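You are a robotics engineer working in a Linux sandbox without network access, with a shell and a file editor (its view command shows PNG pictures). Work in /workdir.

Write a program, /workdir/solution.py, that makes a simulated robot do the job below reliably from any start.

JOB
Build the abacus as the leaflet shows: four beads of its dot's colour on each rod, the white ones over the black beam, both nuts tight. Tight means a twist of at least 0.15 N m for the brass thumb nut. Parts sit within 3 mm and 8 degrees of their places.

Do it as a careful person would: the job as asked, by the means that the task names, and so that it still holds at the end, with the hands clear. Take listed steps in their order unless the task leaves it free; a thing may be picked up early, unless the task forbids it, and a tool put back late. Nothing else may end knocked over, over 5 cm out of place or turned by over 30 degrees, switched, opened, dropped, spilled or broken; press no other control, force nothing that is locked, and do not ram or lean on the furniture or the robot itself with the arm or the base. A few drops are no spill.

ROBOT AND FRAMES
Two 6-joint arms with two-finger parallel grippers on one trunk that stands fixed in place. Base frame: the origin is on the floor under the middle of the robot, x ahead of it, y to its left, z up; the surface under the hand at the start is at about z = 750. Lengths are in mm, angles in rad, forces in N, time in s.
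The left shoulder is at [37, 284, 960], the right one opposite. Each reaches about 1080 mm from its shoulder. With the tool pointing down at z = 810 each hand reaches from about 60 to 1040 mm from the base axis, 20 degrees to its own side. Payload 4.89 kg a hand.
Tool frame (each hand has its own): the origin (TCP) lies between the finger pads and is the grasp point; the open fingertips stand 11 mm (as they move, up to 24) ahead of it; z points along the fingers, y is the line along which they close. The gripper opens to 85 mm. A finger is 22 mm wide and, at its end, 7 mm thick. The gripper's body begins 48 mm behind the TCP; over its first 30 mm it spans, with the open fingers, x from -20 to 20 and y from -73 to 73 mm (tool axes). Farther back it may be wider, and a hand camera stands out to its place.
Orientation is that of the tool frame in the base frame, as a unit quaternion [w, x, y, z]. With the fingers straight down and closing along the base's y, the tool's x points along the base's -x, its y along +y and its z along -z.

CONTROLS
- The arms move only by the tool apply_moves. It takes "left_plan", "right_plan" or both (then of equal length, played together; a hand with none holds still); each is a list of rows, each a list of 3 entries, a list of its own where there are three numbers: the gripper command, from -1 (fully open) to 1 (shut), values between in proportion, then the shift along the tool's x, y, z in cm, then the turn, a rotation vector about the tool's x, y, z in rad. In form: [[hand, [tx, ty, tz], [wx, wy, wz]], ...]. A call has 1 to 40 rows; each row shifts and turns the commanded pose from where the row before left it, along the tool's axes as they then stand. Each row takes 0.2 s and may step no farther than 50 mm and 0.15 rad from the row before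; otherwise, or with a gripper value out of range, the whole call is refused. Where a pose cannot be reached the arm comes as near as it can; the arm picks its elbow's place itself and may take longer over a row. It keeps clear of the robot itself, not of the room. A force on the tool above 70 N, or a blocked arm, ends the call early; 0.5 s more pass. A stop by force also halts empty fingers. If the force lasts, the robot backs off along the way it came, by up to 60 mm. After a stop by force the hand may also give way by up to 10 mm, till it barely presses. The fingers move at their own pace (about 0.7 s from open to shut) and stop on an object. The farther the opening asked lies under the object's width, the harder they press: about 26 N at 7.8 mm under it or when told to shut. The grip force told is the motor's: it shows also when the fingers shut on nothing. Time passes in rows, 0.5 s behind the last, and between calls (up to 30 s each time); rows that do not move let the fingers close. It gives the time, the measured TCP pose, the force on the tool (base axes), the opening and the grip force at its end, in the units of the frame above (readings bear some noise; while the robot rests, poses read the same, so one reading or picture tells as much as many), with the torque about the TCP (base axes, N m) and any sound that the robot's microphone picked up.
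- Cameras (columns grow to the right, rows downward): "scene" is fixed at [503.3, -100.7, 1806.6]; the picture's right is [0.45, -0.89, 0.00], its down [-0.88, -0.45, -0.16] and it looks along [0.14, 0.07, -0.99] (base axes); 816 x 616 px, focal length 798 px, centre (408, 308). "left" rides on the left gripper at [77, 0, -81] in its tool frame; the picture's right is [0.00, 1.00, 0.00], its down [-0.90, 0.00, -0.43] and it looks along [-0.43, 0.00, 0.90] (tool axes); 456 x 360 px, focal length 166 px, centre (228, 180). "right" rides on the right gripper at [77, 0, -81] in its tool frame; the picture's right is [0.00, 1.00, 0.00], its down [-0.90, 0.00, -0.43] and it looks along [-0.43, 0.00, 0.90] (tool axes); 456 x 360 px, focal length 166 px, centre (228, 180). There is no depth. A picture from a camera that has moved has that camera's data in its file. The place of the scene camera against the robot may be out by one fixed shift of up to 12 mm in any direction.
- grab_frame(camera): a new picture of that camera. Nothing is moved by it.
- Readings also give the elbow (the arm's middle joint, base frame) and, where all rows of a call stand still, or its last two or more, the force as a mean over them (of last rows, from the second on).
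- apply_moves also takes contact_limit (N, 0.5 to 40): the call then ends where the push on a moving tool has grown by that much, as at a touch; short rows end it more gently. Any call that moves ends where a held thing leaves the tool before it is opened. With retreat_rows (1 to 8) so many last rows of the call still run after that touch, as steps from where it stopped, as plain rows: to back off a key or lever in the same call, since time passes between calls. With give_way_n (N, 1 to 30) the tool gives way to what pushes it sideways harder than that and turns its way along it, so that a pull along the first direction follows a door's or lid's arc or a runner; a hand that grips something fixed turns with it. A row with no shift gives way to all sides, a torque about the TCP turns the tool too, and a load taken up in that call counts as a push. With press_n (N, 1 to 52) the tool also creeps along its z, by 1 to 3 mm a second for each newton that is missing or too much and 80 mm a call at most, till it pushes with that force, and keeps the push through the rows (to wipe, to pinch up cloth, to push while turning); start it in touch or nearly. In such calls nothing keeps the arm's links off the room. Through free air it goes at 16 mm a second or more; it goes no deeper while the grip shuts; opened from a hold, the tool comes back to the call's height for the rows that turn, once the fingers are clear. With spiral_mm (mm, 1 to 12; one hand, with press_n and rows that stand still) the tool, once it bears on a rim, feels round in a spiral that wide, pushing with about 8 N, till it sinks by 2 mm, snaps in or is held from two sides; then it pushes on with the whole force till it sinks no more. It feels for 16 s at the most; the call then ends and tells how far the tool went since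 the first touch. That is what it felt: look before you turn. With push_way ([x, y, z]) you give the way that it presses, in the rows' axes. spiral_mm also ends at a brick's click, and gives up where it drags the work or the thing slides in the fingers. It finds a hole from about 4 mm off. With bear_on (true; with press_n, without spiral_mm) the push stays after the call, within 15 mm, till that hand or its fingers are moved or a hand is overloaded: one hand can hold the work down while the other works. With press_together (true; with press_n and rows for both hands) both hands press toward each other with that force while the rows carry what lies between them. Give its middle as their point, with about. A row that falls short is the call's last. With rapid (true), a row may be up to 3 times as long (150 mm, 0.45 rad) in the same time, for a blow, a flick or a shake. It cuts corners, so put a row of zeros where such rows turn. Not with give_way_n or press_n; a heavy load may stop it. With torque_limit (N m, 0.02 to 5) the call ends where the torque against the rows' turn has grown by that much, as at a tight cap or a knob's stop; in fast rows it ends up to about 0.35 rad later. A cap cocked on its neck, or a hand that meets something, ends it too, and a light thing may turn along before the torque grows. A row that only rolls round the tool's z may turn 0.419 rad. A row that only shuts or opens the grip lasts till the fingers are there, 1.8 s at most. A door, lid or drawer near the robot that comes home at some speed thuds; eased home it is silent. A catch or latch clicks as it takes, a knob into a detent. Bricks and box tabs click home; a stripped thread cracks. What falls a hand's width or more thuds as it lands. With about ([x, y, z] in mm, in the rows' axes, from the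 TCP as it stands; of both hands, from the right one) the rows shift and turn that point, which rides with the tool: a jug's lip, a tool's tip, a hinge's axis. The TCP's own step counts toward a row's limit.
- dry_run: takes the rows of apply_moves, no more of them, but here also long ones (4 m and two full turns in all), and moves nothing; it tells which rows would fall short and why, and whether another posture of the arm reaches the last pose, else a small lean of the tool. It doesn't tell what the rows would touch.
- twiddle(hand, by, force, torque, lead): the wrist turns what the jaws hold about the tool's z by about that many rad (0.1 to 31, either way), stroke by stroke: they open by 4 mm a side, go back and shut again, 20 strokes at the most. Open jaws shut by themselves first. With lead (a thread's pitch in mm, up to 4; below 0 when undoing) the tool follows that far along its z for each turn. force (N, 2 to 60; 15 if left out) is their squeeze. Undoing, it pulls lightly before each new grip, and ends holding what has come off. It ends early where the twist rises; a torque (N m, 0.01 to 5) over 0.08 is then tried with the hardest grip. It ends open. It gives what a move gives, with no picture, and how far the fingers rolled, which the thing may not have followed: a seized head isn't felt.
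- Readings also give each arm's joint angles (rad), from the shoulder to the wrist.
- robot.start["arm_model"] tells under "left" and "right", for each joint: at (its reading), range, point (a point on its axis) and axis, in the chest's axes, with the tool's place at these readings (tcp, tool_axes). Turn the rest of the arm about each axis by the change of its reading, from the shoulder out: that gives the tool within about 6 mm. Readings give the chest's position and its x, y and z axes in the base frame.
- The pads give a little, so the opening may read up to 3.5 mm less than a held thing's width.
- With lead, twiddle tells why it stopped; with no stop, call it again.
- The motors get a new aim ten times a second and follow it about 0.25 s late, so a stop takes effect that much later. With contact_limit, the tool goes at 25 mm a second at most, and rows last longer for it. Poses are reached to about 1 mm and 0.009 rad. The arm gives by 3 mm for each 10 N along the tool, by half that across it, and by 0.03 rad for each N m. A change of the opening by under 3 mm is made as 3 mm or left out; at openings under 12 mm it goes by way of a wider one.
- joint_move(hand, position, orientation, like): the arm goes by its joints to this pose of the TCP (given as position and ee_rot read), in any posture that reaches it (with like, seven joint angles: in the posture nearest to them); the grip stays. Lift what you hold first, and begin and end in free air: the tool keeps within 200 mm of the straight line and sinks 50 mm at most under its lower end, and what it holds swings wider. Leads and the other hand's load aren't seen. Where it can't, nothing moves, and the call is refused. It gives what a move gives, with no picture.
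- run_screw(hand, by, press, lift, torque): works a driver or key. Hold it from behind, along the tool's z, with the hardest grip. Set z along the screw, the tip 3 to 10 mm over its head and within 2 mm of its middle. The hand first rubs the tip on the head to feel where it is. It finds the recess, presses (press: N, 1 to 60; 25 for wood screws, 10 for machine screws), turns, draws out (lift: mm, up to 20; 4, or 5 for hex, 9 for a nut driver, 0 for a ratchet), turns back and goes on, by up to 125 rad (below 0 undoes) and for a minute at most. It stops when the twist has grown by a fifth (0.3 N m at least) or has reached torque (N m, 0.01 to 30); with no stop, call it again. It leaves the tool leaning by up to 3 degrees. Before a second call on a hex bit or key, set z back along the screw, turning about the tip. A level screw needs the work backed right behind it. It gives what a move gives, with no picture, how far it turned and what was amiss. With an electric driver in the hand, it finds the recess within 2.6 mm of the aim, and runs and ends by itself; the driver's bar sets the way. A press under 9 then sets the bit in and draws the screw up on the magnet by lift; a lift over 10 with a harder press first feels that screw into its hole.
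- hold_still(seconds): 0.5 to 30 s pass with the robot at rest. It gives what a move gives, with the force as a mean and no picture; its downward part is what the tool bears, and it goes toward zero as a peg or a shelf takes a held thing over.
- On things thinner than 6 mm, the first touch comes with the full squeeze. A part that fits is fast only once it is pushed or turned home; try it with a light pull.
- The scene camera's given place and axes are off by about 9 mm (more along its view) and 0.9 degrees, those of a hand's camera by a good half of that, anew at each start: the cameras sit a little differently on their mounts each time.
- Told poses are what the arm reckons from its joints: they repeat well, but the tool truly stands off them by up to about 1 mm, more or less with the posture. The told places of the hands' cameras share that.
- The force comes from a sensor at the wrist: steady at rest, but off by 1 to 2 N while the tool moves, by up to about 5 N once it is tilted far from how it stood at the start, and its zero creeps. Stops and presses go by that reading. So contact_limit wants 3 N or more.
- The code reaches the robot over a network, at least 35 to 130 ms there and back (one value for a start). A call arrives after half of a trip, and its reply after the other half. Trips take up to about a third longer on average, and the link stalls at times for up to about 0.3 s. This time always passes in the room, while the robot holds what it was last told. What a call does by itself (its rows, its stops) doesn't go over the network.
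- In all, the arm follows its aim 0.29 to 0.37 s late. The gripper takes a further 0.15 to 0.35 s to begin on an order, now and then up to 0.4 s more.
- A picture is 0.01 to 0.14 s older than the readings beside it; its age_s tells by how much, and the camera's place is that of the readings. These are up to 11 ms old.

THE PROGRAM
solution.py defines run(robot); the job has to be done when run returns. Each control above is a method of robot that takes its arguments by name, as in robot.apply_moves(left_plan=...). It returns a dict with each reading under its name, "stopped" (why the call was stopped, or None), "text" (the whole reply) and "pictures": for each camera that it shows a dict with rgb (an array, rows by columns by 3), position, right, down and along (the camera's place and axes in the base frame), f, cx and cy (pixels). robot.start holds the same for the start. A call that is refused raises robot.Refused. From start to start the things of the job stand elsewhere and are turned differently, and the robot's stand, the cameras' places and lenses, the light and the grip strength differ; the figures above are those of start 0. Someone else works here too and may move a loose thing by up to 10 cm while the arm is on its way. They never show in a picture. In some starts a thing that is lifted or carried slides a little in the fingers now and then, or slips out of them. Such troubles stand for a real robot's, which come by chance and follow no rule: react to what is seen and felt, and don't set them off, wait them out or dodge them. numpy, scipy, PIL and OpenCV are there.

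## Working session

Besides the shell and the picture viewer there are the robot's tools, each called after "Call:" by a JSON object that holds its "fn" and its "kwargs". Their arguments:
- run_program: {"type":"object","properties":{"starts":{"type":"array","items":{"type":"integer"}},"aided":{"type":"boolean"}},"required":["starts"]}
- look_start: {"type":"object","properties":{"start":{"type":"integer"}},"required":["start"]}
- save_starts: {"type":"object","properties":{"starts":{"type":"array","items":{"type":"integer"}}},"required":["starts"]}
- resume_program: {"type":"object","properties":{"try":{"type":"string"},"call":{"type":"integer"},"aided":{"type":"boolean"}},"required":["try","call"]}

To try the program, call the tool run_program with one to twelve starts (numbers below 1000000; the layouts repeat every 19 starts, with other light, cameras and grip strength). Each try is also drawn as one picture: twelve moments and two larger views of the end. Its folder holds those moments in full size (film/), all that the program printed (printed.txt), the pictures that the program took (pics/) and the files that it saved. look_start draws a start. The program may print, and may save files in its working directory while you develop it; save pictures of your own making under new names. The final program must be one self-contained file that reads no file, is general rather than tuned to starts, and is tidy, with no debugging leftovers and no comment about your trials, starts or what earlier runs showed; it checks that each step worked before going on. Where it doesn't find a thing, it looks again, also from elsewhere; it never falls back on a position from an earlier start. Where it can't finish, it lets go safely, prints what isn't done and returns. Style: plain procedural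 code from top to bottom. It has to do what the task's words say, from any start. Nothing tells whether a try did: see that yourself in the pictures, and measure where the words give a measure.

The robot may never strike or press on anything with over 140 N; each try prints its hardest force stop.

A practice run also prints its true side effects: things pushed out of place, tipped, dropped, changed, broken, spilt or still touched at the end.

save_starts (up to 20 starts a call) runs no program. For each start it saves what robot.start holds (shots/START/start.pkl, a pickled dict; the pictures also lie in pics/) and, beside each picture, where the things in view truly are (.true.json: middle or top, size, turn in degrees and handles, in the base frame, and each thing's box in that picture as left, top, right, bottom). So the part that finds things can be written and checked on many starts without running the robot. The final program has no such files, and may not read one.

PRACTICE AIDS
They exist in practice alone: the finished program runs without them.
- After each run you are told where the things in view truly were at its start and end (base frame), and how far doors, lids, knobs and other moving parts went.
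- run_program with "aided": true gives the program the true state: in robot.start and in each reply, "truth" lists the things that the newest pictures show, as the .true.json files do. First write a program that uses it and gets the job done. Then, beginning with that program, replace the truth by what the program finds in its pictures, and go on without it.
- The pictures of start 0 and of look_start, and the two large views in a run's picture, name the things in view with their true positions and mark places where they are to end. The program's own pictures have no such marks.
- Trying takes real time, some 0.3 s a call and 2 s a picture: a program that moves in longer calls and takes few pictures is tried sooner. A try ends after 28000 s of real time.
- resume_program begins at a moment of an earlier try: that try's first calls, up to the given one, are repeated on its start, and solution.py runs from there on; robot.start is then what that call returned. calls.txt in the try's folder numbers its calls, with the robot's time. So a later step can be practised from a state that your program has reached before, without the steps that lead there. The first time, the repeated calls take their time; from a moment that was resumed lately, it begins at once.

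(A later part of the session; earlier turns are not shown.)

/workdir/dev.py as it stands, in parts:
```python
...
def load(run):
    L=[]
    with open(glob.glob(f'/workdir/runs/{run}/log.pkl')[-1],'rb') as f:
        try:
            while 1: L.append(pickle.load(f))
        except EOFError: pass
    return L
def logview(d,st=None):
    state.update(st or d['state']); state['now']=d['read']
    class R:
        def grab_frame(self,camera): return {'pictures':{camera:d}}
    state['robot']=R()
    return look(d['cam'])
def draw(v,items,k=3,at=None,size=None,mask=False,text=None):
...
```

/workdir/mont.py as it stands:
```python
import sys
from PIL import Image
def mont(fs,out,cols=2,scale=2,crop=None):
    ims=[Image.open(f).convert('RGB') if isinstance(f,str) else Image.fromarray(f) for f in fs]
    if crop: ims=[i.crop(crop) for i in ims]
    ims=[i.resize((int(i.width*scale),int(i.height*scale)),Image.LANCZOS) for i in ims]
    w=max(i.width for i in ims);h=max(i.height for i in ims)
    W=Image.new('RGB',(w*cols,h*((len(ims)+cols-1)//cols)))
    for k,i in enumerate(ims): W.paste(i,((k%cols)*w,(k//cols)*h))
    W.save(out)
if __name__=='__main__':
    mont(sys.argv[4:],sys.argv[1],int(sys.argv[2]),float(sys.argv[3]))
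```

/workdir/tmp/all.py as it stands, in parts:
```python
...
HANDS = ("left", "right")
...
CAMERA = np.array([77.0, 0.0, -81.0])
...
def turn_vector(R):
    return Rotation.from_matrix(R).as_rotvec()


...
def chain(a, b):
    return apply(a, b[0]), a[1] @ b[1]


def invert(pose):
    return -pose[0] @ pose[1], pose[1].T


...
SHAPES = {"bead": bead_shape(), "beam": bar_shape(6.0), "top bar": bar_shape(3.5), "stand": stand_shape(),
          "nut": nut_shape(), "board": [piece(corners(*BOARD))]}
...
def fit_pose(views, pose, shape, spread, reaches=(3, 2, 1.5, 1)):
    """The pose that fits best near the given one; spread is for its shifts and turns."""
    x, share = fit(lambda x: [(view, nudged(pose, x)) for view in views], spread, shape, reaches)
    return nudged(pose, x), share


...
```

View /workdir/tmp/a.png

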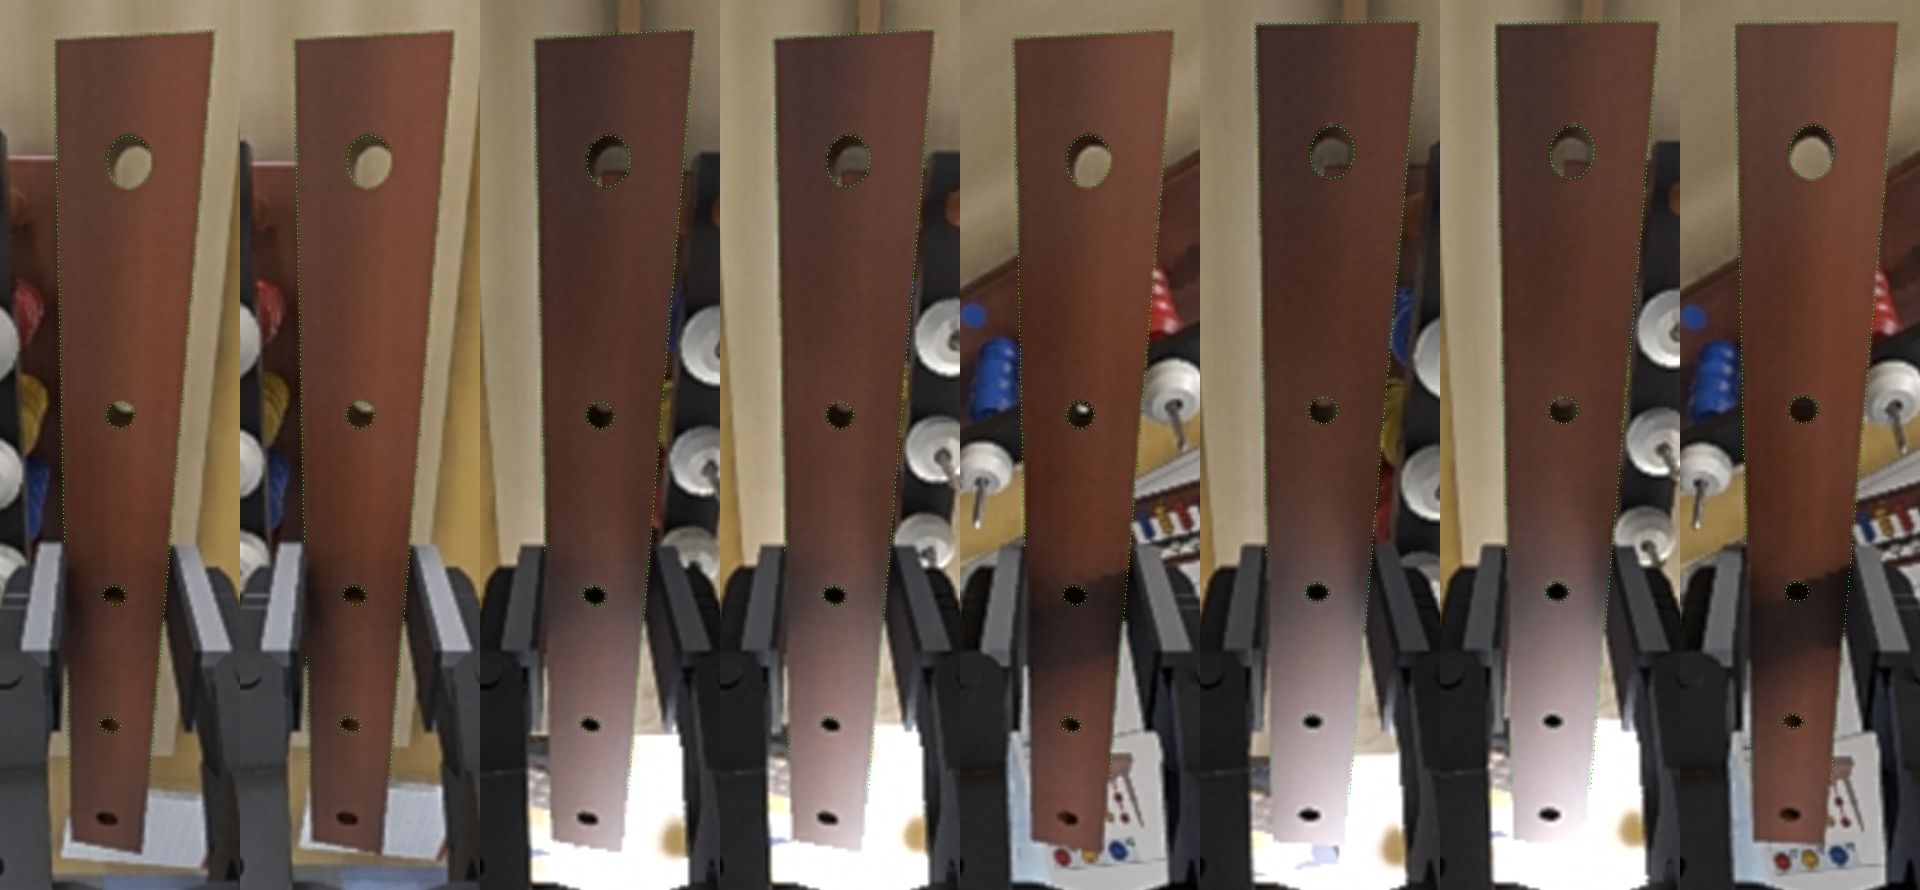

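```bash
cd /workdir && cat > t12.py <<'E'
from dev import *
L=load('011_start0')
print(L[5].keys(), L[5]['read'].keys())
for i in list(range(17,36))+list(range(86,106)):
    d=L[i]; h=d['cam']
    if h=='scene': continue
    v=logview(d); p,R=chain(invert(v['tool']),v['told'])
    print(i,h,d['tag'],p,np.degrees(turn_vector(R)),d.get('age_s'), 'world',v['tool'][1]@(p-CAMERA))
E
python3 t12.py; cat start0/pics/000_left.json; grep -n "grab_frame" -r lib0.py exp1.py | head; head -c 1500 runs/005_start0/printed.txt
```

```text
dict_keys(['position', 'right', 'down', 'along', 'f', 'cx', 'cy', 'age_s', 'rgb', 'cam', 'tag', 'read', 'truth', 'state', 'call']) dict_keys(['stopped', 'time', 'left_position', 'left_ee_rot', 'left_wrist_force', 'left_wrist_torque', 'left_finger_gap', 'left_finger_force', 'left_joint angles', 'left_elbow', 'right_position', 'right_ee_rot', 'right_wrist_force', 'right_wrist_torque', 'right_finger_gap', 'right_finger_force', 'right_joint angles', 'right_elbow', "left joints allow a turn about the tool's z of", 'chest position', 'chest axes'])
17 left view_from<take [ 76.49   0.34 -81.64] [-20.06 -20.03  88.26] 0.027 world [0.51 0.34 0.64]
18 left take<g [ 76.07   0.27 -81.8 ] [-19.99 -19.97  88.27] 0.049 world [0.92 0.27 0.81]
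20 left view_from<take [ 76.47   0.47 -81.45] [-20.02 -20.    88.19] 0.044 world [0.54 0.46 0.45]
21 left take<g [ 76.33   0.79 -82.15] [-19.92 -20.    88.37] 0.019 world [0.66 0.79 1.16]
22 left aim<thread [ 76.14   0.47 -81.75] [-19.96 -19.92  88.32] 0.024 world [0.86 0.47 0.75]
23 left view_from<check [ 76.09   0.53 -81.72] [-20.06 -19.84  88.35] 0.023 world [0.43 0.54 1.08]
24 left view_from<take [ 76.     0.43 -81.9 ] [-19.93 -19.93  88.28] 0.036 world [1.   0.42 0.9 ]
25 left take<g [ 76.4    0.44 -81.9 ] [-20.   -19.96  88.29] 0.022 world [0.6  0.44 0.9 ]
26 left aim<thread [ 76.     0.14 -82.  ] [-19.99 -19.99  88.29] 0.025 world [1.   0.14 1.  ]
27 left view_from<check [ 76.2    0.   -81.79] [-20.05 -19.94  88.39] 0.047 world [0.29 0.   1.09]
28 left view_from<take [ 76.23  -0.   -82.55] [-19.95 -19.81  88.37] 0.046 world [0.76 0.02 1.55]
29 left take<g [ 75.99   0.16 -81.75] [-20.   -19.93  88.28] 0.023 world [1.01 0.16 0.74]
30 left aim<thread [ 75.57   0.03 -82.5 ] [-19.96 -19.99  88.2 ] 0.042 world [1.42 0.03 1.51]
31 left view_from<check [ 76.11  -0.17 -81.61] [-20.2  -19.89  88.33] 0.017 world [ 0.47 -0.16  0.97]
32 left view_from<take [ 76.24   0.59 -81.55] [-20.03 -19.92  88.26] 0.036 world [0.76 0.58 0.55]
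33 left take<g [ 76.23   0.68 -82.1 ] [-20.01 -19.96  88.33] 0.018 world [0.78 0.68 1.09]
34 left aim<thread [ 75.87   0.3  -81.5 ] [-19.97 -19.93  88.31] 0.02 world [1.12 0.31 0.51]
35 left view_from<check [ 75.98   0.12 -81.78] [-20.06 -19.9   88.35] 0.034 world [0.49 0.12 1.19]
86 right view_from<take [ 76.28  -1.21 -81.91] [-19.9  -20.    88.35] 0.036 world [ 0.72 -1.21  0.91]
87 right take<g [ 76.49  -1.4  -81.99] [-19.98 -19.84  88.38] 0.032 world [ 0.95 -1.1   1.05]
88 right aim<thread [ 75.43   0.33 -82.19] [-20.   -19.95  88.27] 0.043 world [ 0.33 -1.57  1.18]
89 right aim<thread [ 75.45   0.41 -82.08] [-20.02 -20.05  88.34] 0.018 world [ 0.41 -1.56  1.07]
90 right view_from<aim [ 76.75  -1.36 -82.16] [-20.05 -19.84  88.37] 0.041 world [ 0.54 -1.26  1.18]
91 right aim<thread [ 75.67   0.24 -82.38] [-20.02 -19.88  88.27] 0.042 world [ 0.25 -1.34  1.37]
92 right aim<thread [ 75.46   0.67 -81.88] [-19.9  -20.    88.22] 0.027 world [ 0.68 -1.54  0.87]
93 right view_from<aim [ 75.61  -1.27 -81.48] [-20.1  -19.91  88.32] 0.046 world [ 0.34 -1.67  0.93]
94 right aim<thread [ 78.32  -0.3  -82.19] [-19.96 -20.03  88.4 ] 0.027 world [ 0.29 -1.32  1.19]
95 right aim<thread [ 78.31  -0.92 -81.79] [-19.96 -19.96  88.26] 0.025 world [ 0.91 -1.32  0.79]
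96 right view_from<aim [ 76.82  -1.42 -82.3 ] [-20.   -19.95  88.24] 0.016 world [ 0.47 -1.37  1.29]
97 right aim<thread [ 78.55  -0.59 -82.21] [-20.12 -19.97  88.27] 0.02 world [ 0.57 -1.54  1.24]
98 right aim<thread [ 78.3   -0.63 -81.8 ] [-20.03 -19.94  88.32] 0.041 world [ 0.61 -1.31  0.82]
99 right view_from<aim [ 75.68  -1.1  -81.48] [-19.99 -20.    88.27] 0.044 world [ 0.39 -1.49  0.91]
100 right add<g [ 75.8   -1.15 -81.42] [-19.97 -19.99  88.23] 0.025 world [ 0.29 -1.49  0.81]
101 right view_from<take [ 76.5   -1.37 -82.26] [-19.99 -19.9   88.27] 0.04 world [ 0.48 -1.37  1.26]
102 right take<g [ 75.54  -0.28 -82.27] [-20.   -20.02  88.17] 0.038 world [ 0.55 -1.37  1.28]
103 right aim<thread [ 78.3   -0.55 -81.8 ] [-19.99 -19.98  88.38] 0.048 world [ 0.55 -1.3   0.8 ]
104 right aim<thread [ 78.2   -0.57 -81.6 ] [-20.02 -19.96  88.24] 0.03 world [ 0.56 -1.2   0.6 ]
105 right view_from<aim [ 76.66  -1.38 -82.09] [-19.99 -19.98  88.26] 0.019 world [ 0.66 -1.23  1.13]
{"position": [522.3, 192.5, 1197.2], "right": [-0.001, 1.0, 0.001], "down": [0.9018, 0.0005, 0.4323], "along": [0.4323, 0.0014, -0.9018], "f": 165.6, "cx": 228.0, "cy": 180.0, "age_s": 0.03}lib0.py:32:    r=S['robot'].grab_frame(camera=c)
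go left [ 500  450 1050] err [-0.4  0.2  0.6] [ 0.    -0.002  0.   ] stop None t 2.2 F [0.5, -0.6, 0.2] gap 85.2 pics []
go right [ 760 -100 1000] err [-0.2 -0.6 -0.6] [0.    0.002 0.   ] stop None t 4.1 F [-0.3, -0.3, -0.6] gap 85.2 pics []
j1 [(-100.5, 0.253), (-100.5, 0.253), (-100.5, 0.253), (-100.5, 0.253), (-99.5, 0.255), (-99.6, 0.255), (-99.6, 0.255), (-99.6, 0.255), (-98.7, 0.257), (-98.7, 0.257), (-98.8, 0.257), (-98.8, 0.257), (-97.9, 0.257), (-97.8, 0.257), (-97.8, 0.257), (-97.8, 0.257), (-98.7, 0.257), (-98.6, 0.257), (-98.6, 0.257), (-98.6, 0.257), (-99.5, 0.255), (-99.5, 0.255), (-99.5, 0.255), (-99.5, 0.255), (-100.4, 0.253), (-100.4, 0.253), (-100.4, 0.253), (-100.4, 0.253)]
j5 [([759.3, -100.4], 1.571), ([759.3, -100.4], 1.571), ([759.3, -100.4], 1.571), ([759.3, -100.4], 1.571), ([759.3, -100.4], 1.571), ([759.3, -100.4], 1.571), ([758.9, -99.5], 1.571), ([759.0, -99.5], 1.571), ([759.0, -99.5], 1.571), ([759.0, -99.5], 1.571), ([759.0, -99.5], 1.571), ([759.0, -99.5], 1.571), ([759.0, -99.5], 1.571), ([759.0, -99.5], 1.571), ([759.5, -100.4], 1.571), ([759.5, -100.3], 1.571), ([759.5, -100.4], 1.571), ([759.5, -100.4], 1.571), ([759.5, -100.3], 1.571), ([759.5, -100.3], 1.571)]
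go right [ 720.6 -256.7  893.1] err [ 0.85 -0.3   0.4 ] [-0.004 -0.002  0.   ] stop None t 51.0 F [0.0, -0.2, -0.6] gap 45.1 pics []
go right [ 720.6 -256.7  790.1] err [-0.15  0.   -0.6 ] [0.    0.    0.002] stop None t 55.9 F [-0.3, 0.1, -0.1] gap 45.1 pics []
trim 0 [-0.15  0.  
```

```bash
cd /workdir && cat > t13.py <<'E'
from dev import *
for run in ('011_start0','011_start6','011_start9'):
  L=load(run)
  for h in HANDS:
    A=[];B=[];Q=[];E=[]
    for d in L:
        if d['cam']!=h: continue
        v=logview(d); p,R=v['tool']
        A.append(np.c_[R,np.eye(3)]); B.append(v['told'][0]-p); Q.append(p); E.append(turn_vector(R.T@v['told'][1]))
    A=np.array(A);B=np.array(B);Q=np.array(Q)
    x=np.linalg.lstsq(A.reshape(-1,6),B.ravel(),rcond=None)[0]; r=B-A@x
    G=np.c_[np.ones(len(Q)),(Q-Q.mean(0))/100]; c=np.linalg.lstsq(G,r,rcond=None)[0]
    print(run,h,len(Q),x,'res',r.std(0),'after slope',(r-G@c).std(0),'slopes',c[1:].ravel(),'rot',np.degrees(np.mean(E,0)),np.degrees(np.std(E,0)))
E
python3 t13.py; python3 - <<'E'
import pickle
s=pickle.load(open('/workdir/shots/0/start.pkl','rb'))
print(s['text'][:1500] if 'text' in s else s.keys())
E
```

```text
011_start0 left 59 [ 76.81  -0.09 -81.76   0.63   0.47   0.17] res [0.23 0.25 0.28] after slope [0.23 0.23 0.26] slopes [ 0.03  0.08 -0.18 -0.02  0.03 -0.03 -0.06 -0.1   0.09] rot [-20.01 -19.94  88.32] [0.07 0.08 0.05]
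011_start0 right 199 [ 76.9    0.   -81.44   0.46  -1.42   0.65] res [0.23 0.2  0.28] after slope [0.22 0.2  0.27] slopes [ 0.08 -0.   -0.19 -0.01 -0.02  0.   -0.07  0.01  0.14] rot [-20.01 -19.95  88.29] [0.06 0.07 0.05]
011_start6 left 73 [ 76.89   0.03 -81.59  -0.64   0.15   0.23] res [0.21 0.25 0.29] after slope [0.2  0.23 0.25] slopes [-0.01  0.04 -0.18  0.03  0.06 -0.05  0.15 -0.06  0.16] rot [-19.98 -19.93  88.33] [0.06 0.07 0.05]
011_start6 right 22 [ 76.87  -0.06 -81.65   0.72   1.23   0.33] res [0.2  0.2  0.34] after slope [0.18 0.19 0.3 ] slopes [-0.14  0.02 -0.49 -0.12 -0.03 -0.15  0.09  0.08  0.05] rot [-19.98 -19.94  88.32] [0.07 0.06 0.05]
011_start9 left 118 [ 76.78  -0.03 -81.45  -0.35   0.72   0.37] res [0.19 0.19 0.26] after slope [0.19 0.19 0.26] slopes [-0.01 -0.01 -0.03  0.01  0.02  0.01 -0.05  0.    0.02] rot [-19.96 -19.86  88.42] [0.06 0.06 0.06]
011_start9 right 46 [ 76.91   0.17 -81.47   1.45  -0.02   0.54] res [0.18 0.21 0.32] after slope [0.17 0.2  0.28] slopes [ 0.04 -0.05 -0.2  -0.02 -0.03 -0.01  0.03 -0.11  0.16] rot [-19.96 -19.86  88.4 ] [0.07 0.07 0.05]
time: 0.0
left_position: [598.8, 192.1, 1115.4]
left_ee_rot: [0.001, 0.0, 1.0, 0.0]
left_wrist_force: [0.0, 0.0, 0.0]
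left_wrist_torque: [0.0, 0.0, 0.0]
left_finger_gap: 85.2
left_finger_force: 0.0
left_joint angles: [0.169, 0.183, 0.0, 1.44, 1.625, 1.573, 0.169]
left_elbow: [135.1, 399.9, 1378.0]
right_position: [617.2, -241.6, 1098.2]
right_ee_rot: [0.0, 0.001, 1.0, 0.0]
right_wrist_force: [0.0, 0.0, 0.0]
right_wrist_torque: [0.0, 0.0, 0.0]
right_finger_gap: 85.2
right_finger_force: 0.0
right_joint angles: [0.079, 0.188, 0.0, 1.478, 1.667, 1.571, 0.08]
right_elbow: [138.0, -407.0, 1377.9]
chest position: [-0.0, -0.1, 960.0]
chest axes: [[1.0, -0.0002, 0.0], [0.0002, 1.0, 0.0], [0.0, 0.0, 1.0]]
```

```bash
cd /workdir && cat > t14.py <<'E'
from dev import *
L=load('011_start6'); ims=[];ims2=[]
for i,p in ((86,(731.3,-141,769)),(87,(731.5,-141.1,769)),(88,(731.5,-141.1,769)),(93,(585.4,1.4,769)),(94,(585.4,1.4,769))):
    v=logview(L[i]); p=np.array(p,float)
    pose,sh=fit_pose([v],(p,np.eye(3)),SHAPES['nut'],(4,4,.3,.01,.01,1e-4),(4,3,2,1.5,1))
    print(i,pose[0],sh)
    ims.append(draw(v,[(pose,SHAPES['nut'])],8,p,(22,22))); ims2.append(draw(v,[],8,p,(22,22)))
cv2.imwrite('tmp/a.png',np.vstack([np.hstack(ims),np.hstack(ims2)])[...,::-1])
E
python3 t14.py
```

```text
86 [ 731.56 -141.36  769.  ] 0.5427997781496929
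87 [ 731.79 -141.02  769.02] 0.6393078768843838
88 [ 731.49 -141.05  769.01] 0.44652017200097993
93 [585.43   1.39 769.  ] 0.748502124483296
94 [585.33   1.4  768.98] 0.616646900623122
```

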